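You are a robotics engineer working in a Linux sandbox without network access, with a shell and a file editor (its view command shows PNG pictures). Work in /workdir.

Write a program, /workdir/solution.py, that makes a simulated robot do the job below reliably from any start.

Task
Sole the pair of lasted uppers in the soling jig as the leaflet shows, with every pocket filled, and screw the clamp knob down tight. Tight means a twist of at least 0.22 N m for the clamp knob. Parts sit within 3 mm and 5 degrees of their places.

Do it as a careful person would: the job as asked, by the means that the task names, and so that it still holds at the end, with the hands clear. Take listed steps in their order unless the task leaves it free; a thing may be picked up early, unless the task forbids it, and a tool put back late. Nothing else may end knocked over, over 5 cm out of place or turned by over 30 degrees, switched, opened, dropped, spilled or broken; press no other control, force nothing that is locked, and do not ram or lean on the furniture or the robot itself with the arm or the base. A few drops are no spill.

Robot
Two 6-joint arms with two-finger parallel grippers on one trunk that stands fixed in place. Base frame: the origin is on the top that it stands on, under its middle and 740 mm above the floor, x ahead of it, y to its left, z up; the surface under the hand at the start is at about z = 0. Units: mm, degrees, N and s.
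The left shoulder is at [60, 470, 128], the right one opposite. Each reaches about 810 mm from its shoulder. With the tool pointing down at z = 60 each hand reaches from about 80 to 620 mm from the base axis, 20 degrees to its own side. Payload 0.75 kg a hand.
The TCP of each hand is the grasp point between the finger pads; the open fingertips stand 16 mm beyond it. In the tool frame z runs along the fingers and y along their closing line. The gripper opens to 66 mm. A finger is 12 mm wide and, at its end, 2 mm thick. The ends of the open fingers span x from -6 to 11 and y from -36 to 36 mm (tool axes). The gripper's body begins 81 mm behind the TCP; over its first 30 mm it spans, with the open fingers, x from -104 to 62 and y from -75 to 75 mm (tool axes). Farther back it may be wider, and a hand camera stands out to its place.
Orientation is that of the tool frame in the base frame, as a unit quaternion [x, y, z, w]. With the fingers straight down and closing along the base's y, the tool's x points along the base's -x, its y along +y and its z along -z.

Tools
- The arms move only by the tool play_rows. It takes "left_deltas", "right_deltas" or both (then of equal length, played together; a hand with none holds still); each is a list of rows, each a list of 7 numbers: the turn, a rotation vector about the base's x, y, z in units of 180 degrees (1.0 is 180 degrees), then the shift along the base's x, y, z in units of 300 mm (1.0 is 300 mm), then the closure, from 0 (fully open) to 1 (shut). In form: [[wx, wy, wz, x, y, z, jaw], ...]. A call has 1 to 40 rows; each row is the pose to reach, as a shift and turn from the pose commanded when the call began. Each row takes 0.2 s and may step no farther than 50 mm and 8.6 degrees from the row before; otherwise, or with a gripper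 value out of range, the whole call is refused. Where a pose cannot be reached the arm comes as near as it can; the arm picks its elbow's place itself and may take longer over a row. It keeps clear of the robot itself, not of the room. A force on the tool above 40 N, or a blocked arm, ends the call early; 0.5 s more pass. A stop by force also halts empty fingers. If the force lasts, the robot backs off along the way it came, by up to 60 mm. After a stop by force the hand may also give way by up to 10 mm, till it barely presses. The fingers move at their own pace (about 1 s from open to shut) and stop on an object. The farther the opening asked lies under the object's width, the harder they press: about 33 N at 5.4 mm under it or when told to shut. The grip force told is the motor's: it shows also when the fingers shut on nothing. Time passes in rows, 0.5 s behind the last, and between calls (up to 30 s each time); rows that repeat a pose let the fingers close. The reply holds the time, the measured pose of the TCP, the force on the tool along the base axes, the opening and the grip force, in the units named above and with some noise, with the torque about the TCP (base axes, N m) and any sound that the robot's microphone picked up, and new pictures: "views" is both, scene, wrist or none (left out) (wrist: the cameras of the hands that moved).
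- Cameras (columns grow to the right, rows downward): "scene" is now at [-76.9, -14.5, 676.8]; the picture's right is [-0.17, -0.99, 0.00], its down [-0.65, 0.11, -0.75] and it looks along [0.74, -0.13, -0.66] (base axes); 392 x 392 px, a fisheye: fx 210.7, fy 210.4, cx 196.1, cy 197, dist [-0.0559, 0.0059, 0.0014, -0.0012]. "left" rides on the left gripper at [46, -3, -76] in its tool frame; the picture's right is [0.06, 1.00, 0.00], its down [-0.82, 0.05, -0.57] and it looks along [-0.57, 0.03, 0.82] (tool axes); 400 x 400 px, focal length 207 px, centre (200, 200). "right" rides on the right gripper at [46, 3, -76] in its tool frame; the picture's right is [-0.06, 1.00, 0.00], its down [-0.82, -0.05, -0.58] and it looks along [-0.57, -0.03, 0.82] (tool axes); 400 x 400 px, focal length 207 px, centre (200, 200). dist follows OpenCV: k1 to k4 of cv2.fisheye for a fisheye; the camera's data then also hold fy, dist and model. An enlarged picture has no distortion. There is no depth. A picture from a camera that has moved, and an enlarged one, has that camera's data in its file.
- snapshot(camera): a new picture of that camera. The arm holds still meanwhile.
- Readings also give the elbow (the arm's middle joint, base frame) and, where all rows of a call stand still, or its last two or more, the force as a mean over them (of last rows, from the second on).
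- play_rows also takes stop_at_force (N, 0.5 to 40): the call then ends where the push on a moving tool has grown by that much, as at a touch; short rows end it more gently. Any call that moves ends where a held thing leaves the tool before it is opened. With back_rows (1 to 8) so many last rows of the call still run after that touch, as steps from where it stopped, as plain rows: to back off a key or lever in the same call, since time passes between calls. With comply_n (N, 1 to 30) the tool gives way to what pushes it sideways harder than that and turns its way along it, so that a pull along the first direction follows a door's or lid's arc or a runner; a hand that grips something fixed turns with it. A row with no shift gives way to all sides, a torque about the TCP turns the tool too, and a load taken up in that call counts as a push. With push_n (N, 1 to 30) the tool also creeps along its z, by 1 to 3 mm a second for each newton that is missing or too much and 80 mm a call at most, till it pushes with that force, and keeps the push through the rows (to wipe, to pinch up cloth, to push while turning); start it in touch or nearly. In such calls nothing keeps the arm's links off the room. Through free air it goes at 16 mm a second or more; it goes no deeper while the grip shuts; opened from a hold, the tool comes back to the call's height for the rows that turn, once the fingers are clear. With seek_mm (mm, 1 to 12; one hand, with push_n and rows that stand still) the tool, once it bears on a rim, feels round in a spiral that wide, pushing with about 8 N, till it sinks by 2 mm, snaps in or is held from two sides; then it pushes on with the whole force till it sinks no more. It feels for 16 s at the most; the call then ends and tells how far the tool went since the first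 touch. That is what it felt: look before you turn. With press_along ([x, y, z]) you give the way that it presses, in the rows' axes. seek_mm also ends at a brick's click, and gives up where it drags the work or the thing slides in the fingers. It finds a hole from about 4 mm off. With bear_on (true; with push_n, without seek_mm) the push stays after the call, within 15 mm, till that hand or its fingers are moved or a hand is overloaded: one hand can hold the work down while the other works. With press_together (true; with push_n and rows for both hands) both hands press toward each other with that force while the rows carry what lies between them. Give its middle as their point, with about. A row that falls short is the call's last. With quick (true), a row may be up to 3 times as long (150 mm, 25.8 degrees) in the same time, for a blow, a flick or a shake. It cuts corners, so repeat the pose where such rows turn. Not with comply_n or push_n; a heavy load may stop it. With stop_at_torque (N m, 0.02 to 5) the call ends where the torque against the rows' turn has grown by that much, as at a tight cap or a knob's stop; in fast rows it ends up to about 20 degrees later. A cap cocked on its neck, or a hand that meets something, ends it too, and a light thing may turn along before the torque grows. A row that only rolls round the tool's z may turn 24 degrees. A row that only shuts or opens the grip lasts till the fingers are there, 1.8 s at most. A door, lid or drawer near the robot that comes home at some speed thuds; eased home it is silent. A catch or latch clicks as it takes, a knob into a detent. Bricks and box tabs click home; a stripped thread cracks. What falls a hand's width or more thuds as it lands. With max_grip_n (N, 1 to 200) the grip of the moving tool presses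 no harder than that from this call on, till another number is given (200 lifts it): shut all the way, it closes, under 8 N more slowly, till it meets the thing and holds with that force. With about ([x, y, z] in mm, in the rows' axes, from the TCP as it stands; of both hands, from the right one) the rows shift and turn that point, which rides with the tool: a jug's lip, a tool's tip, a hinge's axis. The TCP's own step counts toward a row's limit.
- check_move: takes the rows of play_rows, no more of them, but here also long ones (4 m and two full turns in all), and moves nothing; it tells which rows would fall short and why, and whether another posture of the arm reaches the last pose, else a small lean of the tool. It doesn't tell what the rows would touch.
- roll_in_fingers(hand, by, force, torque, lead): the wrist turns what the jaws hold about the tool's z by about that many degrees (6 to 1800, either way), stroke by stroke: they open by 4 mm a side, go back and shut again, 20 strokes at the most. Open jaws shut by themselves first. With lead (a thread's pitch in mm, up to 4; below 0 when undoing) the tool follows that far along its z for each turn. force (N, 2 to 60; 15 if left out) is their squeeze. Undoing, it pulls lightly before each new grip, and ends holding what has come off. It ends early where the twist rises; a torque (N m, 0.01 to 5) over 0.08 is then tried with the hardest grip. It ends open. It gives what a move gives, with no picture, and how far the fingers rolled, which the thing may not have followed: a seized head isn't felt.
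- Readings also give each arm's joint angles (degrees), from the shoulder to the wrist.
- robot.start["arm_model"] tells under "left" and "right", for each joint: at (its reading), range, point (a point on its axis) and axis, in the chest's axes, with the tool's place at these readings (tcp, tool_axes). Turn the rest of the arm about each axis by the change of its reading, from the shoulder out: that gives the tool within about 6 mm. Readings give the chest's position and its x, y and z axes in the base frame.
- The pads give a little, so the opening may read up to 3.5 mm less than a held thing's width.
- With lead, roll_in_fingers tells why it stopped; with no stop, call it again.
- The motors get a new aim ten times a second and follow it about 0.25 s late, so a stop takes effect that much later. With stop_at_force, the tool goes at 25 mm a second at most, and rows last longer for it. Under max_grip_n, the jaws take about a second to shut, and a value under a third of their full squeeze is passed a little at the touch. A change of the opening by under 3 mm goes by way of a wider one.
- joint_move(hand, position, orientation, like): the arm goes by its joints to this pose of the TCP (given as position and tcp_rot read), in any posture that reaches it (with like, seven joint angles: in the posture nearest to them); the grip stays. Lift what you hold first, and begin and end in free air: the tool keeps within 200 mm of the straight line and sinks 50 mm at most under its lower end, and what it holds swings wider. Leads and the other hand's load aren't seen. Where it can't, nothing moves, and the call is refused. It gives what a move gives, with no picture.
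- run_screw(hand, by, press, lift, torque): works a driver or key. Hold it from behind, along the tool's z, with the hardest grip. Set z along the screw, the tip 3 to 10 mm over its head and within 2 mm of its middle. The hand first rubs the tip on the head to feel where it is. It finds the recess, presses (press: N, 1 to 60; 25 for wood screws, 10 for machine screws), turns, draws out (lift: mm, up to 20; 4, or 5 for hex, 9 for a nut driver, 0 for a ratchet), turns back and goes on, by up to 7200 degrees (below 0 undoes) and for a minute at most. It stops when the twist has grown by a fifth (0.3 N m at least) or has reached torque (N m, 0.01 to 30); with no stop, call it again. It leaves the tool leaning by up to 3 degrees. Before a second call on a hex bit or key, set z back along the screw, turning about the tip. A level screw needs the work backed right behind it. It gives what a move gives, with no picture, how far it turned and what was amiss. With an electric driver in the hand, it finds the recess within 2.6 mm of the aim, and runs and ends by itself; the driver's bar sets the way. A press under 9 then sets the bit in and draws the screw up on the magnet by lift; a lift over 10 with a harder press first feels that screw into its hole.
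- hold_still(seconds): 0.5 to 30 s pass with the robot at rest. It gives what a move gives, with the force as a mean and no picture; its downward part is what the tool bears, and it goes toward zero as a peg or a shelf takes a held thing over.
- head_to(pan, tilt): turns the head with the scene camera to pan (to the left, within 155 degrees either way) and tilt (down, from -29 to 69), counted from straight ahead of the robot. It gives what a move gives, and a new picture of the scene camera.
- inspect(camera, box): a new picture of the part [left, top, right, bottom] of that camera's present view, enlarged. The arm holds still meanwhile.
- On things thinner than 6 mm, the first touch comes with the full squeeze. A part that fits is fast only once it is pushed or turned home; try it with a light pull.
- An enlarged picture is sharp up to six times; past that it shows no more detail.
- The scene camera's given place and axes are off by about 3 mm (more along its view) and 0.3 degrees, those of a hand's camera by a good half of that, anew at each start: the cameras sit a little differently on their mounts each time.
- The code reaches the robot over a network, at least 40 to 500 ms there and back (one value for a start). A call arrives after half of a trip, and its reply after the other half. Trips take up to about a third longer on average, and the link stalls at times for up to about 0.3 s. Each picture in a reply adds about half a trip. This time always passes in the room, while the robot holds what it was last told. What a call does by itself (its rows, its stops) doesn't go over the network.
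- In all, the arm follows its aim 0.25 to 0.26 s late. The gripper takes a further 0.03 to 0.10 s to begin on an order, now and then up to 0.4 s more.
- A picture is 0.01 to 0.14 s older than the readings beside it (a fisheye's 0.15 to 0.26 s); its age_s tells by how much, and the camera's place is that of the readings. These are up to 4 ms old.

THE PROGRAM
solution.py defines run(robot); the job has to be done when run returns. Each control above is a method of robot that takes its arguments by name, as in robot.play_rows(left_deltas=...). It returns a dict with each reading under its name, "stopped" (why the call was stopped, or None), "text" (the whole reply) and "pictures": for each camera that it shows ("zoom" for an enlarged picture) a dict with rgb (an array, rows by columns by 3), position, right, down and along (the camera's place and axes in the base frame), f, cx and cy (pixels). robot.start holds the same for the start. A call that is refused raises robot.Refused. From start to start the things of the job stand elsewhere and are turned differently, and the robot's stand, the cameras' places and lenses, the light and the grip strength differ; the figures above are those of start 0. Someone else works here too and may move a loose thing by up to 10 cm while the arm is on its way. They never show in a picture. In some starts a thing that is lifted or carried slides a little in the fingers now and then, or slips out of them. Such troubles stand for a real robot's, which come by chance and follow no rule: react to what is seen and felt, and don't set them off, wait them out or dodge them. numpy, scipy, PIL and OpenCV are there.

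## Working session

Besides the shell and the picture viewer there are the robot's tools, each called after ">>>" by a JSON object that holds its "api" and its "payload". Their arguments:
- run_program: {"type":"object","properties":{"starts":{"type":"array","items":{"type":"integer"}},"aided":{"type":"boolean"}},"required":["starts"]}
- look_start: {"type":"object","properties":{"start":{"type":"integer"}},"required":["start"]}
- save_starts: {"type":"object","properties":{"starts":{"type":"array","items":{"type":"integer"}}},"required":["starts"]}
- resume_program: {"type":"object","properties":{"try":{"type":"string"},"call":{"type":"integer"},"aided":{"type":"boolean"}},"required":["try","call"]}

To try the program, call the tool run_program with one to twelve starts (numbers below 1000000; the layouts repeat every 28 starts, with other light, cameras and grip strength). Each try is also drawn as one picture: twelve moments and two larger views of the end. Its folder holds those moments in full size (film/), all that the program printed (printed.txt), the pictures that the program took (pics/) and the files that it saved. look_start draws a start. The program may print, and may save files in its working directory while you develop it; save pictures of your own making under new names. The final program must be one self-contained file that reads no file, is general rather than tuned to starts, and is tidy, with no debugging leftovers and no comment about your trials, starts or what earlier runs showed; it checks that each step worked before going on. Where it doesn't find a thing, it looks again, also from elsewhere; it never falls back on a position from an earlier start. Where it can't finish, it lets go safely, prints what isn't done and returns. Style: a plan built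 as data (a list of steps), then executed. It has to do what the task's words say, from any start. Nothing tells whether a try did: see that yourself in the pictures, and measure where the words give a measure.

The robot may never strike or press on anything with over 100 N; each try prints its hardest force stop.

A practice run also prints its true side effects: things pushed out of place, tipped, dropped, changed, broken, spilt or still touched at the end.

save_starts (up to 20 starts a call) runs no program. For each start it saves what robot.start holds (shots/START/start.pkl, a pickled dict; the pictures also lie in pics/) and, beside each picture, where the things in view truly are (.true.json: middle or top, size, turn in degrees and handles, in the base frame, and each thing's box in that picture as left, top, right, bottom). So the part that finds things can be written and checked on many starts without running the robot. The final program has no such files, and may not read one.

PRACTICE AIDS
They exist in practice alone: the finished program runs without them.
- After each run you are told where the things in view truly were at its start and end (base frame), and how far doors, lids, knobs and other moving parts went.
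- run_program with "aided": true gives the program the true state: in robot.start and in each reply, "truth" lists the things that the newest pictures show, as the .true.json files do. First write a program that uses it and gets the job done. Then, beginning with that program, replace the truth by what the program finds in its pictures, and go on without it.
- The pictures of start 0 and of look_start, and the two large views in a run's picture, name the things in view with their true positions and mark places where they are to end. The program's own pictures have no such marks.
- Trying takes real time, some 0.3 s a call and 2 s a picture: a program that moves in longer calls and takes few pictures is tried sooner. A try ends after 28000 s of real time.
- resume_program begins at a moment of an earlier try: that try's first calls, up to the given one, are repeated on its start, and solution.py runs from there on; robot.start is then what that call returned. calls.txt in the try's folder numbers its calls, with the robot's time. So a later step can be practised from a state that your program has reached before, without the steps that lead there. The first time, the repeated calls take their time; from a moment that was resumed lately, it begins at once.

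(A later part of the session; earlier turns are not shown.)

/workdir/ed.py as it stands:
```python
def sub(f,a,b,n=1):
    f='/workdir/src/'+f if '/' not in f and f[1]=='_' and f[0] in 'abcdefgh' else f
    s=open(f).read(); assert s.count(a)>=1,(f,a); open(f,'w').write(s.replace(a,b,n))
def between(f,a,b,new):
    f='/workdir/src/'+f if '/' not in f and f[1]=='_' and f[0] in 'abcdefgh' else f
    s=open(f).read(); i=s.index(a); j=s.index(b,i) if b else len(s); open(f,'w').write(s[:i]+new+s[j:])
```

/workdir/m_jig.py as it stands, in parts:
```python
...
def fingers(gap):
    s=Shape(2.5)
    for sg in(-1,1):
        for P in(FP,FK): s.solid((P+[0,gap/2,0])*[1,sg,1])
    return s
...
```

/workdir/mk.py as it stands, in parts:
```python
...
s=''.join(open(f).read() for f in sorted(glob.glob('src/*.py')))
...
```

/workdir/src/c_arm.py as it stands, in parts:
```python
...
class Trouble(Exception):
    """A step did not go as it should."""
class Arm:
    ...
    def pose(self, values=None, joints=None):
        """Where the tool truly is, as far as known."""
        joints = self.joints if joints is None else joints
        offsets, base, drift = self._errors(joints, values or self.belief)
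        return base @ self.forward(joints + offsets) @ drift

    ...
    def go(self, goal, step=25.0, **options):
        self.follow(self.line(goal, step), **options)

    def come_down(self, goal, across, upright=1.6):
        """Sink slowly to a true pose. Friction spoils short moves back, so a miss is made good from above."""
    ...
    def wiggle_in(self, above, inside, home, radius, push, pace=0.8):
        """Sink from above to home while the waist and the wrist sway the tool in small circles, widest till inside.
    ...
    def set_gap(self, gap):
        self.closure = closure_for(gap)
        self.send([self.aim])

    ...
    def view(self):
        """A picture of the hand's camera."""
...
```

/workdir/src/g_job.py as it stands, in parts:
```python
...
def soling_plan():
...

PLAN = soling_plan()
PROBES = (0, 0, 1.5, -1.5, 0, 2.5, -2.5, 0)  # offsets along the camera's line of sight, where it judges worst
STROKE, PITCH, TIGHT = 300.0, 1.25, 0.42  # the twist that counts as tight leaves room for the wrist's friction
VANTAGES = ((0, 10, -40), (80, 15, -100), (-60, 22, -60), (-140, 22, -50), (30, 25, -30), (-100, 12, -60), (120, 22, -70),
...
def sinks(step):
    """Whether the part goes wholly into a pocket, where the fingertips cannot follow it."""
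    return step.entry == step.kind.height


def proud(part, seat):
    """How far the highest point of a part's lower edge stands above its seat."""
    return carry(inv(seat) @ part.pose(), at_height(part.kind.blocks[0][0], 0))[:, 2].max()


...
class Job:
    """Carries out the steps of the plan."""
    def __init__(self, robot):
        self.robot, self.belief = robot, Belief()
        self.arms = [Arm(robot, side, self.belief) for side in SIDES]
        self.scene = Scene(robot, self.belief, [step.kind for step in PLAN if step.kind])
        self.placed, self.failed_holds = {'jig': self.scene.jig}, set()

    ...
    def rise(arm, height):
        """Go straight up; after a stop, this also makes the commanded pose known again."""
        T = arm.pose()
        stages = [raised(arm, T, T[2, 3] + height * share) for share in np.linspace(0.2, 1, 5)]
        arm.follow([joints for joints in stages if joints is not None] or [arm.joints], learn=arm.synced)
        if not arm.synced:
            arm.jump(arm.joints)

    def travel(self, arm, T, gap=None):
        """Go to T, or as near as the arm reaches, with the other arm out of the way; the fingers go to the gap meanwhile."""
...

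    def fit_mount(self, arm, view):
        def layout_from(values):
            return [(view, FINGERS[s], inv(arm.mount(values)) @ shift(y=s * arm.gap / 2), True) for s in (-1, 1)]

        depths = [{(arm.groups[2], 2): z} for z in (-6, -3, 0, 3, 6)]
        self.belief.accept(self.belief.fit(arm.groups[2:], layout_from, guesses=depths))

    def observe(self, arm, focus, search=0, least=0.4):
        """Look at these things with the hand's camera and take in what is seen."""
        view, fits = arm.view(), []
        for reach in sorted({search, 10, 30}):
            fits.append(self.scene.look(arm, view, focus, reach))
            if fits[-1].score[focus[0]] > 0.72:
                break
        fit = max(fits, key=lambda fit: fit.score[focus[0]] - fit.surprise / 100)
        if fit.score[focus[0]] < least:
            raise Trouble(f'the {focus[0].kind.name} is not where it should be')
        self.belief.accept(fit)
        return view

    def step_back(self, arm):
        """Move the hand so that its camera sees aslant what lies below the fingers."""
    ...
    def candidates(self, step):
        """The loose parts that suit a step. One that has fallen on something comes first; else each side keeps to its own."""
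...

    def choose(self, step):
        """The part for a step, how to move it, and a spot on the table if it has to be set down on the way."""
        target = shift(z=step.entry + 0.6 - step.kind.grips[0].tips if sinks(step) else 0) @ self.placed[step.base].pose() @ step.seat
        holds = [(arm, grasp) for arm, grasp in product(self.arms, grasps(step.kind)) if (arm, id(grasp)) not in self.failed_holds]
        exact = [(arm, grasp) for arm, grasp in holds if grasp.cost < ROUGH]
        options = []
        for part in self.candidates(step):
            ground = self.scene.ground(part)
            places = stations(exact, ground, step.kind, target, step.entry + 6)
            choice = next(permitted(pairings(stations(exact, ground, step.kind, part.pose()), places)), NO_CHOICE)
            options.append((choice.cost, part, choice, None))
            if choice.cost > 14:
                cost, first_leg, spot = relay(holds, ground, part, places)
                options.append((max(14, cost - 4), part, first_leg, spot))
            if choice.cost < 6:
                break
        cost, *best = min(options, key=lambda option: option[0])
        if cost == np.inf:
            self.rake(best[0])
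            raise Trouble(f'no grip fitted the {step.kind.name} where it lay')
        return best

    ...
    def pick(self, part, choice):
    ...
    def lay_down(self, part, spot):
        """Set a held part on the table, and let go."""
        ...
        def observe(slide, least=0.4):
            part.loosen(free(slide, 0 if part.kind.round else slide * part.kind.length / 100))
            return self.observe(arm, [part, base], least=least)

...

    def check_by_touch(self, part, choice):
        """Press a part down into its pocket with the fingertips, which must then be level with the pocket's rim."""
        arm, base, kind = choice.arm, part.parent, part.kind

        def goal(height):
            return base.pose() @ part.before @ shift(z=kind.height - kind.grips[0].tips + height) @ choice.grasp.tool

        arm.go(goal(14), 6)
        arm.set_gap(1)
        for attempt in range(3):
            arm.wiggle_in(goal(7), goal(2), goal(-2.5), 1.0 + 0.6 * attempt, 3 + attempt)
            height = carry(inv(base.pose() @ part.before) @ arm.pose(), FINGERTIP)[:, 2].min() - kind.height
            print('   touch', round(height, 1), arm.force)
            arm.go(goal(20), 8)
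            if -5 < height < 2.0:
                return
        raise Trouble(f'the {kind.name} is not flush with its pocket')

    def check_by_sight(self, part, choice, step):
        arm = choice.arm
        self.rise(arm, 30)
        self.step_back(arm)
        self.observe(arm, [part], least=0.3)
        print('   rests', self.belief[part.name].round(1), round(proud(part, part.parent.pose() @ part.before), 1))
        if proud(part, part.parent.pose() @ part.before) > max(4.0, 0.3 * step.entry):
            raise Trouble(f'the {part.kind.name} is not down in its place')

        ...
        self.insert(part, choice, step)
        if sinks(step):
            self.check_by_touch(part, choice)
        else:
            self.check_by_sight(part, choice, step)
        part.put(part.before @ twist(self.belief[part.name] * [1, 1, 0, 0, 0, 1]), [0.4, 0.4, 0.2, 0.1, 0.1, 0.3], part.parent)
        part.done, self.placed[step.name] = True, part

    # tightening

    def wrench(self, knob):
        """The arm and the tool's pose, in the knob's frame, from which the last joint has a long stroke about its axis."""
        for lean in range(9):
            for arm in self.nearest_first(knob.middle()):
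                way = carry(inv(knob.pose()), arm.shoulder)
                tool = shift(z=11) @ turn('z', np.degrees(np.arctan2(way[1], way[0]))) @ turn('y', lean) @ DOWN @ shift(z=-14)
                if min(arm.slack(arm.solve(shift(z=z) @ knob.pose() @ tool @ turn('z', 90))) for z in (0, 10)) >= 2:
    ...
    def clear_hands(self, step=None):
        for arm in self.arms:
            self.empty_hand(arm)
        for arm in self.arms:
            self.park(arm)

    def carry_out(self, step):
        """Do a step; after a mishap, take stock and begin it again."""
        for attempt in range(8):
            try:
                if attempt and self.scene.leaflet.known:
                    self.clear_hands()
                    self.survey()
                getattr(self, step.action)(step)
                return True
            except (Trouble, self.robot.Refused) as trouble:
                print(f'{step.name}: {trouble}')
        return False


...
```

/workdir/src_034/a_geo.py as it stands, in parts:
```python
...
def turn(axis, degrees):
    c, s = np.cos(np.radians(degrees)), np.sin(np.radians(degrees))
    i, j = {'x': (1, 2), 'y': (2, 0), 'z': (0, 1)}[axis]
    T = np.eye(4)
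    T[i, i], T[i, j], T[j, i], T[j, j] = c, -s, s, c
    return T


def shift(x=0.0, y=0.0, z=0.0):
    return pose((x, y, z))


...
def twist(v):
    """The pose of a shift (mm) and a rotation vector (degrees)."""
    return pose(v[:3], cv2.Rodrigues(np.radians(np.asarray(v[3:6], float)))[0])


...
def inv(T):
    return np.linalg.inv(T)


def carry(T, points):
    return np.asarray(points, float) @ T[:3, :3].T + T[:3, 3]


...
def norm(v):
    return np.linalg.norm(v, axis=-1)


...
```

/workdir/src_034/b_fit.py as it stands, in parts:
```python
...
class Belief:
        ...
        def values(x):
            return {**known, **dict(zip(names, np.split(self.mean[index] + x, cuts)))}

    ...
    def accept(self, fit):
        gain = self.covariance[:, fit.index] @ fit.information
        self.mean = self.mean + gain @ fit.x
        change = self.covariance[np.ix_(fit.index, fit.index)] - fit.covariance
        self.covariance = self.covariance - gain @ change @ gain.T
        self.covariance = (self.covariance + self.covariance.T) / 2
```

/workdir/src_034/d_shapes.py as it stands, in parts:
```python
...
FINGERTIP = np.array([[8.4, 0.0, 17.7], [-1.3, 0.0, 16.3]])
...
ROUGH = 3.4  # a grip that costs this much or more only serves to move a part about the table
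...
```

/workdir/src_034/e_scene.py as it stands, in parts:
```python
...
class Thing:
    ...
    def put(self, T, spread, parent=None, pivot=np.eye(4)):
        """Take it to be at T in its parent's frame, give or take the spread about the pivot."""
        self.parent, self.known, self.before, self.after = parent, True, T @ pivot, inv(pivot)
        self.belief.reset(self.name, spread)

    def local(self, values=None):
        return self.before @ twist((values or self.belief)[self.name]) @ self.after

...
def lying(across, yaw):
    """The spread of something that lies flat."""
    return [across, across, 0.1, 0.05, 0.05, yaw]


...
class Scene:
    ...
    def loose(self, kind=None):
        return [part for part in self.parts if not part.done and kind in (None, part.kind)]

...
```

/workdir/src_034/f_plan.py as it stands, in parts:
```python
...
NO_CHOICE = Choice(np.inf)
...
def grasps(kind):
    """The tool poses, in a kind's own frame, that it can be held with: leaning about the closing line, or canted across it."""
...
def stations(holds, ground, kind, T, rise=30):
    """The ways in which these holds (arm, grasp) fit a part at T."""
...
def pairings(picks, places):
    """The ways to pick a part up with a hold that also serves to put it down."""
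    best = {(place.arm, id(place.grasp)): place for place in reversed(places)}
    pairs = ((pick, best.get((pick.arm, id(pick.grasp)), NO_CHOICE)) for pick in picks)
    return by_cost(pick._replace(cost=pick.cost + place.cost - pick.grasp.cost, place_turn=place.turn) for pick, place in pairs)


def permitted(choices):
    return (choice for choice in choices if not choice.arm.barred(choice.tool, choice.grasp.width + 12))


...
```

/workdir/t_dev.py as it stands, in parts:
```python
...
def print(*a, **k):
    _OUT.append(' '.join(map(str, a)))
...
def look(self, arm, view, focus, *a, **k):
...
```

```bash
cd /workdir && cp -r src src_038 && cat > _e1.py <<'EOF'
from ed import *
sub('g_job.py', '''        depths = [{(arm.groups[2], 2): z} for z in (-6, -3, 0, 3, 6)]
        self.belief.accept(self.belief.fit(arm.groups[2:], layout_from, guesses=depths))
''', '''        offsets = product((-3, 0, 3), (-3, 0, 3), (-8, -4, 0, 4, 8))
        guesses = [{(arm.groups[2], axis): offset for axis, offset in enumerate(xyz)} for xyz in offsets]
        self.belief.accept(self.belief.fit(arm.groups[2:], layout_from, guesses=guesses))
''')
sub('g_job.py', '''    def fit_mount(self, arm, view):
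''', '''    def fit_mount(self, arm, view):
        """Learn how the camera sits on the hand from the outlines of the fingers."""
''')
sub('g_job.py', "self.placed, self.failed_holds = {'jig': self.scene.jig}, set()", "self.placed, self.failed_holds, self.strictness = {'jig': self.scene.jig}, set(), 1.0")
sub('g_job.py', "if fit.score[focus[0]] < least:", "if fit.score[focus[0]] < least * self.strictness:")
sub('g_job.py', '''        """Do a step; after a mishap, take stock and begin it again."""
        for attempt in range(8):
''', '''        """Do a step; after a mishap, take stock and begin it again, and make do with fainter outlines."""
        for attempt in range(8):
            self.strictness = max(0.65, 1 - 0.18 * attempt)
''')
between('g_job.py', '    def choose(self, step):', "            options.append((choice.cost, part, choice, None))", '''    def placings(self, step, holds, ground):
        """The ways in which these holds fit a part on its way into a step's seat."""
        lift = step.entry + 0.6 - step.kind.grips[0].tips if sinks(step) else 0
        return stations(holds, ground, step.kind, shift(z=lift) @ self.placed[step.base].pose() @ step.seat, step.entry + 6)

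    def choose(self, step):
        """The part for a step, how to move it, and a spot on the table if it has to be set down on the way."""
        holds = [(arm, grasp) for arm, grasp in product(self.arms, grasps(step.kind)) if (arm, id(grasp)) not in self.failed_holds]
        exact = [(arm, grasp) for arm, grasp in holds if grasp.cost < ROUGH]
        options = []
        for part in self.candidates(step):
            ground = self.scene.ground(part)
            places = self.placings(step, exact, ground)
            choice = next(permitted(pairings(stations(exact, ground, step.kind, part.pose()), places)), NO_CHOICE)
''')
between('g_job.py', '    def check_by_touch(self, part, choice):', '    def check_by_sight', '''    def feels_flush(self, part, choice):
        """Press a part down into its pocket with the fingertips, which must then be level with the pocket's rim."""
        arm, base, kind = choice.arm, part.parent, part.kind

        def goal(height):
            return base.pose() @ part.before @ shift(z=kind.height - kind.grips[0].tips + height) @ choice.grasp.tool

        arm.go(goal(14), 6)
        arm.set_gap(1)
        depth = 2.5
        for attempt in range(4):
            arm.wiggle_in(goal(7), goal(2), goal(-depth), 1.0 + 0.4 * attempt, 3)
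            height = carry(inv(base.pose() @ part.before) @ arm.pose(), FINGERTIP)[:, 2].min() - kind.height
            print('   touch', round(height, 1), arm.force)
            depth += 1.0 if arm.force[2] > 8 else 3.0
            arm.go(goal(20), 8)
            if -5 < height < 2.0:
                return True
        return False

''')
between('g_job.py', '    def check_by_sight', '    # tightening', '''    def looks_seated(self, part, choice, step):
        arm = choice.arm
        self.rise(arm, 30)
        self.step_back(arm)
        self.observe(arm, [part], least=0.3)
        print('   rests', self.belief[part.name].round(1), round(proud(part, part.parent.pose() @ part.before), 1))
        return proud(part, part.parent.pose() @ part.before) < max(4.0, 0.3 * step.entry)

    def fetch(self, step):
        """Bring a part to a step's seat, by way of the table if no one grip does it, and check that it is down."""
        part, choice, spot = self.choose(step)
        if spot is not None:
            self.pick(part, choice)
            self.lay_down(part, spot @ turn('z', choice.place_turn))
            part, choice, spot = self.choose(step)
            if spot is not None:
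                raise Trouble(f'the {step.kind.name} still lies awkwardly')
        self.pick(part, choice)
        self.insert(part, choice, step)
        if not (self.feels_flush(part, choice) if sinks(step) else self.looks_seated(part, choice, step)):
            raise Trouble(f'the {step.kind.name} is not down in its place')
        return part

    def already_sunk(self, step):
        """The part that sight and touch show to be in a step's pocket already, after a mishap, or None."""
        base = self.placed[step.base]
        holds = [(arm, grasp) for arm, grasp in product(self.arms, grasps(step.kind)) if grasp.cost < ROUGH]
        for part in self.scene.loose(step.kind):
            if part.known and norm((part.pose() - base.pose() @ step.seat)[:2, 3]) < 12:
                found = part.pose()
                for choice in self.placings(step, holds, self.scene.ground(part))[:1]:
                    self.travel(choice.arm, shift(z=35) @ choice.tool, choice.grasp.width + 12)
                    part.put(step.seat @ turn('z', choice.turn), SEATED, base)
                    part.done = True
                    fit = self.scene.look(choice.arm, choice.arm.view(), [part, base], 10)
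                    part.done, part.unsure = False, True
                    print('   sunk?', round(fit.score[part], 2), round(fit.surprise, 1), fit.values[part.name].round(1))
                    if fit.score[part] > 0.45 and fit.score[base] > 0.45:
                        self.belief.accept(fit)
                        if self.feels_flush(part, choice):
                            return part
                    part.put(found, lying(3, 3))
        return None

    def place(self, step):
        part = sinks(step) and self.already_sunk(step) or self.fetch(step)
        part.put(part.before @ twist(self.belief[part.name] * [1, 1, 0, 0, 0, 1]), SEATED, part.parent)
        part.done, self.placed[step.name] = True, part

''')
sub('g_job.py', "PLAN = soling_plan()\n", "PLAN = soling_plan()\nSEATED = [0.4, 0.4, 0.2, 0.1, 0.1, 0.3]  # how closely a part keeps to its seat\n")
EOF
python _e1.py && rm _e1.py && cat > x_sunk.py <<'EOF'
def _run(robot):
    job = Job(robot)
    for step in PLAN[:5]: job.carry_out(step)
    old_flush, old_insert = Job.feels_flush, Job.insert
    todo = {}
    def insert(self, part, choice, step):
        mode = todo.pop(step.name, None)
        if mode == 'beside':
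            arm, base = choice.arm, self.placed[step.base]
            goal = lambda h: shift(z=h) @ base.pose() @ shift(7.5, 0) @ step.seat @ turn('z', choice.place_turn) @ inv(part.local())
            self.travel(arm, goal(40)); self.observe(arm, [part, base]); arm.go(goal(17), 8); self.observe(arm, [part, base]); arm.come_down(goal(10.5), 1.5)
            arm.set_gap(part.width + 5); part.known = False; part.parent = None
            raise Trouble('test: left beside')
        old_insert(self, part, choice, step)
        if mode == 'lost':
            part.known = False; part.parent = None
            raise Trouble('test: lost in the pocket')
        if mode == 'kept': raise Trouble('test: kept')
    Job.insert = insert
    for name, mode in (('left arch shank', 'lost'), ('right heel light', 'lost'), ('left outer pad', 'lost'), ('left inner pad', 'kept'), ('right heel pad', 'lost'), ('right outer pad', 'beside'), ('right arch shank', 'beside')):
        todo[name] = mode
        job.carry_out(next(s for s in PLAN if s.name == name))
    job.clear_hands()
EOF
python mk.py t_dev.py x_sunk.py
```

```text
2086 lines
```

>>> {"api": "run_program", "payload": {"starts": [36,40,57,62]}}

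```text
start 36: the program ran to its end; ended at 2350 s after 895 calls; force stops 0; side effects: none; picture: runs/039_start36/film.png
truly, at the start (base frame, mm): left outsole middle [427.0, 170.0, 5.0], turned 1.0 degrees; left midsole middle [549.0, 259.0, 11.0], turned -2.0 degrees; lasted left upper middle [478.0, 364.0, 41.0], turned -11.0 degrees; cushion pad middle [217.0, 266.0, 5.0], turned 71.0 degrees; cushion pad middle [190.0, 414.0, 5.0], turned 177.0 degrees; cushion pad middle [294.0, 477.0, 5.0], turned 60.0 degrees; heel light middle [398.0, 445.0, 5.0], turned -96.0 degrees; press cap middle [156.0, 83.0, 9.0], turned -51.0 degrees; right outsole middle [432.0, -242.0, 5.0], turned -5.0 degrees; right midsole middle [511.0, -452.0, 11.0], turned -90.0 degrees; lasted right upper middle [274.0, -463.0, 41.0], turned -65.0 degrees; cushion pad middle [237.0, -160.0, 5.0], turned -33.0 degrees; cushion pad middle [207.0, -261.0, 5.0], turned 78.0 degrees; cushion pad middle [283.0, -194.0, 5.0], turned 123.0 degrees; arch shank middle [263.0, -85.0, 5.0], turned -27.0 degrees; press cap middle [262.0, 115.0, 9.0], turned 176.0 degrees
truly, at the end (base frame, mm): left outsole middle [413.0, 40.0, 17.0], turned 0.0 degrees; left midsole middle [413.0, 40.0, 27.0], turned 0.0 degrees; lasted left upper middle [478.0, 364.0, 41.0], turned -11.0 degrees; cushion pad middle [453.0, 50.0, 27.0], turned 138.0 degrees; heel light middle [398.0, 445.0, 5.0], turned -96.0 degrees; arch shank middle [417.0, 41.0, 27.0], turned 0.0 degrees; press cap middle [156.0, 83.0, 9.0], turned -51.0 degrees; right outsole middle [413.0, -80.0, 17.0], turned 0.0 degrees; right midsole middle [413.0, -80.0, 27.0], turned 0.0 degrees; lasted right upper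 middle [274.0, -463.0, 41.0], turned -65.0 degrees; cushion pad middle [207.0, -261.0, 5.0], turned 78.0 degrees; cushion pad middle [283.0, -194.0, 5.0], turned 123.0 degrees; arch shank middle [417.0, -81.0, 27.0], turned 180.0 degrees; press cap middle [262.0, 115.0, 9.0], turned 176.0 degrees; press bar middle [617.0, -332.0, 6.0], turned -72.0 degrees; clamp knob middle [151.0, -309.0, 9.0], turned 48.0 degrees
n pad where it lay
right outer pad: no grip fitted the cushion pad where it lay
right outer pad: the fingers did not close on the cushion pad
right outer pad: no grip fitted the cushion pad where it lay
right outer pad: no grip fitted the cushion pad where it lay
right outer pad: no grip fitted the cushion pad where it lay
right outer pad: no grip fitted the cushion pad where it lay
right outer pad: no grip fitted the cushion pad where it lay
right outer pad: no grip fitted the cushion pad where it lay
right arch shank: test: left beside
right arch shank: the fingers did not close on the arch shank
right arch shank: the fingers did not close on the arch shank
END calls 895 t 2349.6 real 2416

start 40: the program ran to its end; ended at 2161 s after 946 calls; force stops 0; side effects: none; picture: runs/039_start40/film.png
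truly, at the start (base frame, mm): left outsole middle [422.0, 166.0, 5.0], turned -6.0 degrees; left midsole middle [161.0, 279.0, 11.0], turned -90.0 degrees; lasted left upper middle [498.0, 326.0, 41.0], turned 57.0 degrees; cushion pad middle [332.0, 256.0, 5.0], turned 36.0 degrees; cushion pad middle [374.0, 353.0, 5.0], turned 122.0 degrees; cushion pad middle [243.0, 29.0, 5.0], turned 176.0 degrees; arch shank middle [292.0, 192.0, 5.0], turned -127.0 degrees; press cap middle [246.0, 263.0, 9.0], turned 108.0 degrees; right outsole middle [399.0, -200.0, 5.0], turned 3.0 degrees; right midsole middle [415.0, -298.0, 11.0], turned -7.0 degrees; lasted right upper middle [342.0, -488.0, 41.0], turned 76.0 degrees; cushion pad middle [306.0, -373.0, 5.0], turned 123.0 degrees; cushion pad middle [215.0, -343.0, 5.0], turned -29.0 degrees; heel light middle [273.0, -203.0, 5.0], turned 178.0 degrees; press cap middle [115.0, 92.0, 9.0], turned 122.0 degrees; press bar middle [578.0, -460.0, 6.0], turned -101.0 degrees
truly, at the end (base frame, mm): left midsole middle [413.0, 40.0, 27.0], turned 0.0 degrees; lasted left upper middle [498.0, 326.0, 41.0], turned 57.0 degrees; heel light middle [395.0, 246.0, 5.0], turned 160.0 degrees; press cap middle [246.0, 263.0, 9.0], turned 108.0 degrees; right outsole middle [413.0, -80.0, 17.0], turned 0.0 degrees; right midsole middle [413.0, -80.0, 27.0], turned 0.0 degrees; lasted right upper middle [342.0, -488.0, 41.0], turned 76.0 degrees; cushion pad middle [306.0, -373.0, 5.0], turned 123.0 degrees; cushion pad middle [359.0, -81.0, 27.0], turned 158.0 degrees; cushion pad middle [215.0, -343.0, 5.0], turned -29.0 degrees; heel light middle [384.0, -81.0, 27.0], turned 180.0 degrees; arch shank middle [417.0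, -80.0, 27.0], turned 180.0 degrees; press cap middle [115.0, 92.0, 9.0], turned 122.0 degrees; press bar middle [578.0, -460.0, 6.0], turned -101.0 degrees; clamp knob middle [205.0, -122.0, 9.0], turned -48.0 degrees
 on the cushion pad
right heel pad: the fingers did not close on the cushion pad
right outer pad: the fingers did not close on the cushion pad
right outer pad: the fingers did not close on the cushion pad
right outer pad: the fingers did not close on the cushion pad
right outer pad: the fingers did not close on the cushion pad
right outer pad: no grip fitted the cushion pad where it lay
right outer pad: the fingers did not close on the cushion pad
right outer pad: no grip fitted the cushion pad where it lay
right outer pad: no grip fitted the cushion pad where it lay
right arch shank: test: left beside
right arch shank: the arch shank has swung in the fingers
END calls 946 t 2160.9 real 2270

start 57: the program ran to its end; ended at 2096 s after 933 calls; force stops 0; side effects: none; picture: runs/039_start57/film.png
truly, at the start (base frame, mm): left outsole middle [437.0, 174.0, 5.0], turned 0.0 degrees; left midsole middle [450.0, 265.0, 11.0], turned 6.0 degrees; lasted left upper middle [526.0, 411.0, 41.0], turned -76.0 degrees; cushion pad middle [509.0, 118.0, 5.0], turned 97.0 degrees; heel light middle [199.0, 309.0, 5.0], turned -7.0 degrees; arch shank middle [328.0, 321.0, 5.0], turned 180.0 degrees; press cap middle [162.0, 135.0, 9.0], turned 4.0 degrees; right outsole middle [375.0, -211.0, 5.0], turned -16.0 degrees; right midsole middle [455.0, -340.0, 11.0], turned -9.0 degrees; lasted right upper middle [383.0, -440.0, 41.0], turned 10.0 degrees; cushion pad middle [298.0, -350.0, 5.0], turned -120.0 degrees; cushion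 pad middle [327.0, -309.0, 5.0], turned -79.0 degrees; heel light middle [150.0, -381.0, 5.0], turned 67.0 degrees; arch shank middle [695.0, -295.0, 5.0], turned -70.0 degrees; press cap middle [296.0, 254.0, 9.0], turned -125.0 degrees; press bar middle [560.0, -499.0, 6.0], turned -175.0 degrees
truly, at the end (base frame, mm): left outsole middle [412.0, 40.0, 17.0], turned 0.0 degrees; left midsole middle [412.0, 40.0, 27.0], turned 0.0 degrees; lasted left upper middle [526.0, 411.0, 41.0], turned -76.0 degrees; cushion pad middle [452.0, 49.0, 27.0], turned 122.0 degrees; cushion pad middle [452.0, 26.0, 27.0], turned -164.0 degrees; arch shank middle [417.0, 40.0, 27.0], turned 0.0 degrees; press cap middle [162.0, 135.0, 9.0], turned 4.0 degrees; right midsole middle [412.0, -82.0, 27.0], turned -1.0 degrees; lasted right upper middle [383.0, -440.0, 41.0], turned 10.0 degrees; press cap middle [296.0, 254.0, 9.0], turned -125.0 degrees; press bar middle [560.0, -499.0, 6.0], turned -175.0 degrees; clamp knob middle [250.0, 22.0, 9.0], turned -79.0 degrees
uter pad: the fingers did not close on the cushion pad
right outer pad: the fingers did not close on the cushion pad
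right outer pad: the fingers did not close on the cushion pad
right outer pad: the fingers did not close on the cushion pad
right outer pad: the fingers did not close on the cushion pad
right outer pad: the fingers did not close on the cushion pad
right outer pad: the fingers did not close on the cushion pad
right arch shank: the move ended early: stopped in row 4 (right hand): the held thing left the tool; the commanded pose is now the measured one
right arch shank: no grip fitted the arch shank where it lay
right arch shank: test: left beside
END calls 933 t 2095.8 real 2290

start 62: the program ran to its end; ended at 2006 s after 855 calls; force stops 0; side effects: none; picture: runs/039_start62/film.png
truly, at the start (base frame, mm): left outsole middle [442.0, 165.0, 5.0], turned 6.0 degrees; left midsole middle [569.0, 321.0, 11.0], turned -75.0 degrees; lasted left upper middle [279.0, 453.0, 41.0], turned 140.0 degrees; cushion pad middle [477.0, 242.0, 5.0], turned 165.0 degrees; cushion pad middle [250.0, -2.0, 5.0], turned -168.0 degrees; heel light middle [364.0, 275.0, 5.0], turned -159.0 degrees; arch shank middle [423.0, 484.0, 5.0], turned -24.0 degrees; press cap middle [231.0, 272.0, 9.0], turned 103.0 degrees; right outsole middle [431.0, -220.0, 5.0], turned -6.0 degrees; right midsole middle [444.0, -309.0, 11.0], turned -1.0 degrees; lasted right upper middle [482.0, -509.0, 41.0], turned 35.0 degrees; cushion pad middle [348.0, -400.0, 5.0], turned 130.0 degrees; heel light middle [230.0, -456.0, 5.0], turned -170.0 degrees; arch shank middle [169.0, -336.0, 5.0], turned -163.0 degrees; press cap middle [296.0, -303.0, 9.0], turned -65.0 degrees; press bar middle [621.0, -310.0, 6.0], turned -15.0 degrees
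truly, at the end (base frame, mm): left outsole middle [412.0, 40.0, 17.0], turned 0.0 degrees; left midsole middle [412.0, 40.0, 27.0], turned 0.0 degrees; lasted left upper middle [279.0, 453.0, 41.0], turned 140.0 degrees; cushion pad middle [452.0, 49.0, 27.0], turned 94.0 degrees; cushion pad middle [452.0, 26.0, 27.0], turned -3.0 degrees; heel light middle [364.0, 275.0, 5.0], turned -159.0 degrees; arch shank middle [417.0, 41.0, 27.0], turned 0.0 degrees; press cap middle [231.0, 272.0, 9.0], turned 103.0 degrees; right outsole middle [413.0, -81.0, 17.0], turned 0.0 degrees; right midsole middle [413.0, -80.0, 27.0], turned 0.0 degrees; lasted right upper middle [482.0, -509.0, 41.0], turned 35.0 degrees; press cap middle [296.0, -303.0, 9.0], turned -65.0 degrees; press bar middle [621.0, -310.0, 6.0], turned -15.0 degrees; clamp knob middle [308.0, 157.0, 9.0], turned -90.0 degrees
e on the cushion pad
right heel pad: the fingers did not close on the cushion pad
right outer pad: test: left beside
right outer pad: the move ended early: stopped in row 2 (right hand): the held thing left the tool; the commanded pose is now the measured one
right outer pad: the fingers did not close on the cushion pad
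right outer pad: the fingers did not close on the cushion pad
right outer pad: the fingers did not close on the cushion pad
right outer pad: the fingers did not close on the cushion pad
right outer pad: the fingers did not close on the cushion pad
right outer pad: the fingers did not close on the cushion pad
right arch shank: test: left beside
END calls 855 t 2005.5 real 2103
```

```bash
cd /workdir; for s in 36 40 57 62; do echo "#### $s"; awk '/== left arch shank/{f=1} f{print}' runs/039_start$s/out.txt | grep -v "^  L\|  gap\|   miss" | sed 's/  found: missing/F/; s/ call .*//; s/the fingers did not close on the/NOCLOSE/' | cut -c1-130 | head -42; done
```

```text
#### 36
== left arch shank
  choice arch shank 4 [139. 278.] left cost 3.1 w 34 lean 0 
left arch shank: test: lost in the pocket
F [] raised [('arch shank 5', 415.0, 38.0, 31.0)]
== left arch shank
   sunk? 0.51 3.3 [ 0.5 -0.4 -0.   0.   0.   0. ]
   touch -1.9 [-1.3  1.6  9.2]
== right heel light
  choice heel light 7 [ 381. -445.] right cost 3.6 w 18 lean 12 
right heel light: test: lost in the pocket
F [] raised [('heel light 7', 381.0, -83.0, 32.0)]
== right heel light
   sunk? 0.49 2.9 [-0.8 -0.4  0.   0.  -0.   0. ]
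   touch -0.5 [-5.2 -4.9  8.3]
== left outer pad
  choice cushion pad 8 [300. 473.] left cost 4.8 w 18 lean 6 
left outer pad: test: lost in the pocket
F [] raised [('cushion pad 13', 456.0, 46.0, 30.0)]
== left outer pad
   sunk? 0.38 6.3 [-0.5 -0.1 -0.   0.  -0.   0. ]
  examined cushion pad 13 [458.7  46.   25.5] 1 tilt 4.2 [0.84 0.77 0.89 3.75 4.29 5.34]
  choice cushion pad 13 [459.  46.] left cost 11.1 w 18 lean 6 RELAY
left outer pad: NOCLOSE cushion pad
F [] raised [('cushion pad 13', 455.0, 46.0, 32.0)]
== left outer pad
   sunk? 0.35 3.8 [-0.8  0.2 -0.1 -0.  -0.  -0. ]
  examined cushion pad 13 [458.4  45.8  25.2] -1 tilt 2.6 [0.84 0.76 0.92 3.74 4.37 5.42]
  choice cushion pad 13 [458.  46.] left cost 11.5 w 18 lean 6 RELAY
left outer pad: NOCLOSE cushion pad
F [] raised [('cushion pad 13', 449.0, 45.0, 32.0)]
== left outer pad
   sunk? 0.34 2.7 [-0.7 -0.1 -0.1  0.  -0.  -0. ]
  examined cushion pad 13 [457.8  46.   24.7] 0 tilt 5.1 [0.91 0.8  0.98 4.13 4.97 5.47]
  choice cushion pad 13 [458.  46.] left cost 20.1 w 18 lean 36 RELAY
left outer pad: NOCLOSE cushion pad
F [] raised [('cushion pad 13', 454.0, 47.0, 32.0)]
== left outer pad
   sunk? 0.33 2.8 [-0.7  0.5 -0.  -0.  -0.  -0. ]
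  examined cushion pad 13 [458.1  46.1  25.5] 3 tilt 3.6 [0.84 0.73 0.96 3.6  4.36 5.47]
  choice cushion pad 13 [458.  46.] left cost 11.4 w 18 lean 12 RELAY
left outer pad: NOCLOSE cushion pad
F [] raised [('cushion pad 13', 455.0, 47.0, 32.0)]
#### 40
== left arch shank
  choice arch shank 5 [289. 191.] left cost 2.8 w 34 lean 0 
left arch shank: test: lost in the pocket
F [] raised [('arch shank 5', 413.0, 39.0, 31.0)]
== left arch shank
   sunk? 0.48 6.4 [ 0.1 -0.4  0.   0.   0.   0. ]
   touch -1.8 [-7.6 10.9  5.2]
== right heel light
  choice heel light 7 [ 270. -204.] right cost 3.5 w 18 lean 12 
right heel light: test: lost in the pocket
F [] raised [('heel light 7', 381.0, -83.0, 32.0)]
== right heel light
   sunk? 0.5 3.7 [ 0.5 -0.6 -0.   0.   0.   0. ]
   touch -0.7 [ 1.5  0.  11.7]
== left outer pad
  choice cushion pad 8 [371. 351.] left cost 4.7 w 18 lean 0 
left outer pad: test: lost in the pocket
F ['cushion pad 13'] raised []
F ['cushion pad 13'] raised []
F ['cushion pad 13'] raised []
F [] raised [('cushion pad 13', 449.0, 47.0, 31.0)]
== left outer pad
   sunk? 0.32 4.9 [-0.5  0.7 -0.  -0.  -0.  -0. ]
  examined cushion pad 13 [449.6  46.5  25.2] -2 tilt 5.2 [0.82 0.76 0.89 3.71 4.11 5.51]
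  choice cushion pad 13 [450.  46.] left cost 10.9 w 18 lean 6 RELAY
left outer pad: NOCLOSE cushion pad
F ['cushion pad 13'] raised []
F ['cushion pad 13'] raised []
F ['cushion pad 13'] raised []
F [] raised [('cushion pad 13', 449.0, 47.0, 31.0)]
== left outer pad
   sunk? 0.41 3.0 [-0.3 -0.6 -0.   0.  -0.  -0. ]
  examined cushion pad 13 [449.5  46.5  24.9] 1 tilt 4.2 [0.83 0.76 0.9  3.78 4.33 5.49]
  choice cushion pad 13 [449.  47.] left cost 11.0 w 18 lean 6 RELAY
left outer pad: NOCLOSE cushion pad
F ['cushion pad 13'] raised []
F ['cushion pad 13'] raised []
F ['cushion pad 13'] raised []
F [] raised [('cushion pad 13', 449.0, 48.0, 31.0)]
== left outer pad
   sunk? 0.33 4.3 [-1.   0.5 -0.1 -0.  -0.  -0. ]
  examined cushion pad 13 [449.6  46.8  25. ] -2 tilt 4.6 [0.83 0.75 0.9  3.83 4.33 5.51]
#### 57
== left arch shank
  choice arch shank 4 [326. 316.] left cost 2.8 w 34 lean 0 
left arch shank: test: lost in the pocket
F ['arch shank 5'] raised [('arch shank 4', 407.0, 37.0, 31.0)]
F [] raised [('arch shank 4', 407.0, 37.0, 31.0)]
== left arch shank
   sunk? 0.52 3.5 [ 0.4 -0.4 -0.   0.   0.   0.1]
   touch -1.8 [ 1.2 -0.5  7.9]
== right heel light
  choice heel light 7 [ 146. -385.] right cost 11.6 w 26 lean 20 
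right heel light: the heel light is not where it should be
F ['arch shank 5'] raised []
F [] raised []
== right heel light
  examined heel light 7 [ 204.5 -398.     0. ] 65 tilt 0.0 [1.   1.   0.1  0.05 0.05 1.  ]
  choice heel light 7 [ 204. -398.] right cost 4.7 w 18 lean 20 
right heel light: test: lost in the pocket
F ['arch shank 5'] raised [('heel light 7', 381.0, -85.0, 31.0)]
F [] raised [('heel light 7', 381.0, -85.0, 31.0)]
== right heel light
   sunk? 0.52 3.7 [ 0.4 -0.2 -0.   0.   0.   0. ]
   touch -2.1 [-4.4 -3.2  6. ]
== left outer pad
  choice cushion pad 8 [436. 357.] left cost 4.7 w 18 lean 6 
left outer pad: test: lost in the pocket
F ['arch shank 5'] raised [('cushion pad 13', 448.0, 45.0, 31.0)]
F [] raised [('cushion pad 13', 448.0, 45.0, 31.0)]
== left outer pad
   sunk? 0.5 7.5 [-0.7 -0.3 -0.   0.  -0.   0. ]
   touch -1.9 [-2.7  2.2  7.1]
== left inner pad
  choice cushion pad 8 [126. 175.] left cost 4.2 w 18 lean 6 
left inner pad: test: kept
F ['arch shank 5'] raised [('cushion pad 8', 450.0, 22.0, 21.0)]
F [] raised [('cushion pad 8', 450.0, 22.0, 21.0)]
== left inner pad
   sunk? 0.42 2.9 [-0.5 -0.6 -0.   0.  -0.   0. ]
  examined cushion pad 8 [449.1  43.3  25.3] 91 tilt 2.9 [0.89 0.91 0.78 5.14 5.09 5.52]
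  choice cushion pad 8 [449.  43.] left cost 11.0 w 18 lean 6 RELAY
left inner pad: NOCLOSE cushion pad
F ['arch shank 5'] raised [('cushion pad 12', 449.0, 22.0, 31.0)]
F [] raised [('cushion pad 12', 449.0, 22.0, 31.0)]
#### 62
== left arch shank
  choice arch shank 4 [427. 480.] left cost 2.8 w 34 lean 0 
left arch shank: test: lost in the pocket
F [] raised [('arch shank 5', 420.0, 37.0, 31.0)]
== left arch shank
   sunk? 0.48 5.9 [ 0.4 -0.5 -0.   0.   0.   0.1]
   touch -1.9 [0.1 1.6 6.8]
== right heel light
  choice heel light 7 [ 233. -458.] right cost 3.7 w 18 lean 12 
right heel light: test: lost in the pocket
F [] raised [('heel light 7', 384.0, -84.0, 32.0)]
== right heel light
   sunk? 0.5 5.8 [-0.4 -0.6 -0.1  0.  -0.  -0. ]
   touch -0.1 [-0.1 -0.4  6.1]
== left outer pad
  choice cushion pad 8 [480. 238.] left cost 4.7 w 18 lean 6 
left outer pad: test: lost in the pocket
F ['cushion pad 13'] raised []
F ['cushion pad 13'] raised []
F ['cushion pad 13'] raised []
F [] raised [('cushion pad 13', 455.0, 45.0, 31.0)]
== left outer pad
   sunk? 0.53 4.6 [-0.8 -0.  -0.1  0.  -0.   0. ]
   touch -1.5 [-8.7  8.7  3.2]
== left inner pad
  choice cushion pad 9 [408. 238.] left cost 4.1 w 18 lean 6 
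left inner pad: the cushion pad is not where it should be
F [] raised []
== left inner pad
  examined cushion pad 9 [399.7 151.6   0. ] 3 tilt 0.0 [1.   1.   0.1  0.05 0.05 1.  ]
  choice cushion pad 9 [400. 152.] left cost 4.3 w 18 lean 6 
left inner pad: test: kept
F [] raised [('cushion pad 9', 456.0, 25.0, 22.0)]
== left inner pad
   sunk? 0.3 4.2 [-0.4  0.6  0.  -0.  -0.  -0. ]
  examined cushion pad 9 [455.7  45.4  24.5] -90 tilt 4.0 [0.87 0.92 0.78 5.23 5.13 5.59]
  choice cushion pad 9 [456.  45.] left cost 11.0 w 18 lean 0 RELAY
left inner pad: NOCLOSE cushion pad
F ['cushion pad 12'] raised []
F ['cushion pad 12'] raised []
F ['cushion pad 12'] raised []
F [] raised [('cushion pad 12', 455.0, 22.0, 31.0)]
```

```bash
cd /workdir && for s in 36 40 57 62; do echo "#### $s"; grep "sunk?\|test:\|   touch" runs/039_start$s/out.txt | sed 's/   sunk? \([0-9.]*\).*/s\1/; s/   touch \([-0-9.]*\).*/T\1/' | tr '\n' ' ' | sed 's/left \(arch\|outer\|inner\)/\n&/g; s/right /\n&/g'; echo; done; for s in 36 40 57 62; do echo "#### $s"; awk '/right arch shank: test/{f=1} f{print}' runs/039_start$s/out.txt | grep -v "^  L\|  gap" | cut -c1-130 | head -14; done
```

```text
#### 36

left arch shank: test: lost in the pocket s0.51 T-1.9 
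right heel light: test: lost in the pocket s0.49 T-0.5 
left outer pad: test: lost in the pocket s0.38 s0.35 s0.34 s0.33 s0.27 s0.38 s0.38 
right arch shank: test: left beside s0.33 s0.4 s0.49 T-1.6 
#### 40

left arch shank: test: lost in the pocket s0.48 T-1.8 
right heel light: test: lost in the pocket s0.5 T-0.7 
left outer pad: test: lost in the pocket s0.32 s0.41 s0.33 s0.31 s0.3 s0.52 T-0.6 
left inner pad: test: kept s0.38 s0.34 s0.37 s0.47 T0.3 
right heel pad: test: lost in the pocket s0.33 s0.37 s0.38 s0.37 s0.39 s0.4 s0.44 
right arch shank: test: left beside s0.45 T3.0 T2.2 T2.5 T2.4 T-0.8 
#### 57

left arch shank: test: lost in the pocket s0.52 T-1.8 
right heel light: test: lost in the pocket s0.52 T-2.1 
left outer pad: test: lost in the pocket s0.5 T-1.9 
left inner pad: test: kept s0.42 s0.37 s0.35 s0.36 s0.38 s0.47 T-0.4 
right heel pad: test: lost in the pocket s0.41 s0.37 s0.4 s0.42 s0.39 s0.38 s0.48 T-1.3 
right outer pad: test: left beside s0.4 s0.25 s0.48 T4.6 T4.7 T4.7 T4.2 s0.36 s0.41 s0.47 T4.7 T4.8 T5.0 T4.9 s0.45 T5.2 T5.6 T5.2 T5.3 
right arch shank: test: left beside s0.37 T-1.5 
#### 62

left arch shank: test: lost in the pocket s0.48 T-1.9 
right heel light: test: lost in the pocket s0.5 T-0.1 
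left outer pad: test: lost in the pocket s0.53 T-1.5 
left inner pad: test: kept s0.3 s0.29 s0.36 s0.44 s0.45 T-0.5 
right heel pad: test: lost in the pocket s0.36 s0.37 s0.32 s0.37 s0.35 s0.46 T0.5 
right outer pad: test: left beside s0.28 s0.3 s0.4 s0.29 s0.39 s0.37 s0.37 
right arch shank: test: left beside s0.46 T5.1 T4.3 T3.6 T3.5 T-0.1 
#### 36
right arch shank: test: left beside
  found: missing [] raised [('arch shank 4', 424.0, -83.0, 32.0), ('cushion pad 13', 453.0, 45.0, 32.0)]
== right arch shank call 837 t 2187
   sunk? 0.33 3.9 [ 0.7  1.   0.1 -0.   0.   0. ]
  examined arch shank 4 [426.3 -84.   26.6] -179 tilt 8.7 [0.58 0.52 0.59 2.29 2.71 0.89]
  choice arch shank 4 [426. -84.] right cost 6.7 w 34 lean 8 RELAY
right arch shank: the fingers did not close on the arch shank
  found: missing [] raised [('arch shank 4', 420.0, -83.0, 32.0), ('cushion pad 13', 453.0, 46.0, 31.0)]
== right arch shank call 862 t 2251
   sunk? 0.4 3.9 [ 0.3  1.1  0.1 -0.   0.   0. ]
  examined arch shank 4 [421.  -84.6  31. ] -179 tilt 3.9 [0.69 0.47 0.83 1.78 3.78 0.8 ]
  choice arch shank 4 [421. -85.] right cost 2.9 w 34 lean 0 
right arch shank: the fingers did not close on the arch shank
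  found: missing [] raised [('arch shank 4', 418.0, -83.0, 32.0), ('cushion pad 13', 453.0, 46.0, 31.0)]
#### 40
right arch shank: test: left beside
  found: missing [] raised [('arch shank 4', 419.0, -83.0, 32.0), ('cushion pad 11', 352.0, -83.0, 32.0)]
== right arch shank call 870 t 1960
   sunk? 0.45 4.6 [ 0.7 -0.8 -0.   0.   0.   0.1]
   touch 3.0 [-4.4 -4.  10.1]
   touch 2.2 [-9.2 -9.9  7.4]
   touch 2.5 [-7.1 -8.1 11.8]
   touch 2.4 [ -8.2 -10.2   9.6]
  examined arch shank 4 [422.  -83.1  26.3] -178 tilt 6.1 [0.6  0.55 0.66 2.23 2.99 0.86]
  choice arch shank 4 [422. -83.] right cost 9.1 w 34 lean 6 RELAY
  choice arch shank 4 [ 245. -210.] right cost 2.6 w 34 lean 0 
   miss [0.2 0.4 5.6 0.1 0.1 0. ] proud -0.2 stop 5.9 [ 4.3  5.1 10.7] like -0.2
right arch shank: the arch shank has swung in the fingers
  found: missing [] raised [('cushion pad 11', 354.0, -84.0, 32.0)]
#### 57
right arch shank: test: left beside
  found: missing [] raised [('arch shank 5', 418.0, -88.0, 31.0), ('cushion pad 10', 443.0, -95.0, 31.0)]
== right arch shank call 893 t 1984
   sunk? 0.37 5.9 [ 0.3 -0.8  0.1  0.   0.   0.1]
  examined arch shank 5 [419.6 -87.7  25.5] -179 tilt 8.0 [0.58 0.54 0.63 2.37 2.88 0.88]
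  choice arch shank 5 [420. -88.] right cost 7.3 w 14 lean 10 RELAY
  choice arch shank 5 [ 245. -210.] right cost 3.2 w 14 lean 0 
   miss [ 1.1  0.6  4.8 -0.3  0.2 -0.1] proud -0.7 stop 5.5 [-8.3 -8.6  1.2] like 0.42
   touch -1.5 [-1.5  0.8  7.8]
END calls 933 t 2095.8 real 2290
#### 62
right arch shank: test: left beside
  found: missing ['cushion pad 10'] raised [('arch shank 4', 424.0, -86.0, 32.0)]
  found: missing ['cushion pad 10'] raised [('arch shank 4', 424.0, -86.0, 32.0)]
  found: missing ['cushion pad 10'] raised [('arch shank 4', 424.0, -86.0, 32.0)]
  found: missing [] raised [('arch shank 4', 424.0, -86.0, 32.0), ('cushion pad 10', 452.0, -96.0, 32.0)]
== right arch shank call 806 t 1874
   sunk? 0.46 5.7 [ 0.3  1.1  0.  -0.   0.  -0. ]
   touch 5.1 [-2.2 -3.3 12.6]
   touch 4.3 [-8.3 -8.8  9.4]
   touch 3.6 [-5.9 -7.7 13.6]
   touch 3.5 [-2.8 -2.3 16.8]
  examined arch shank 4 [427.8 -85.3  25.7] -178 tilt 4.5 [0.59 0.61 0.68 2.8  2.72 0.89]
  choice arch shank 4 [428. -85.] right cost 9.7 w 14 lean 0 RELAY
  choice arch shank 4 [ 275. -210.] right cost 3.2 w 14 lean 0 
```

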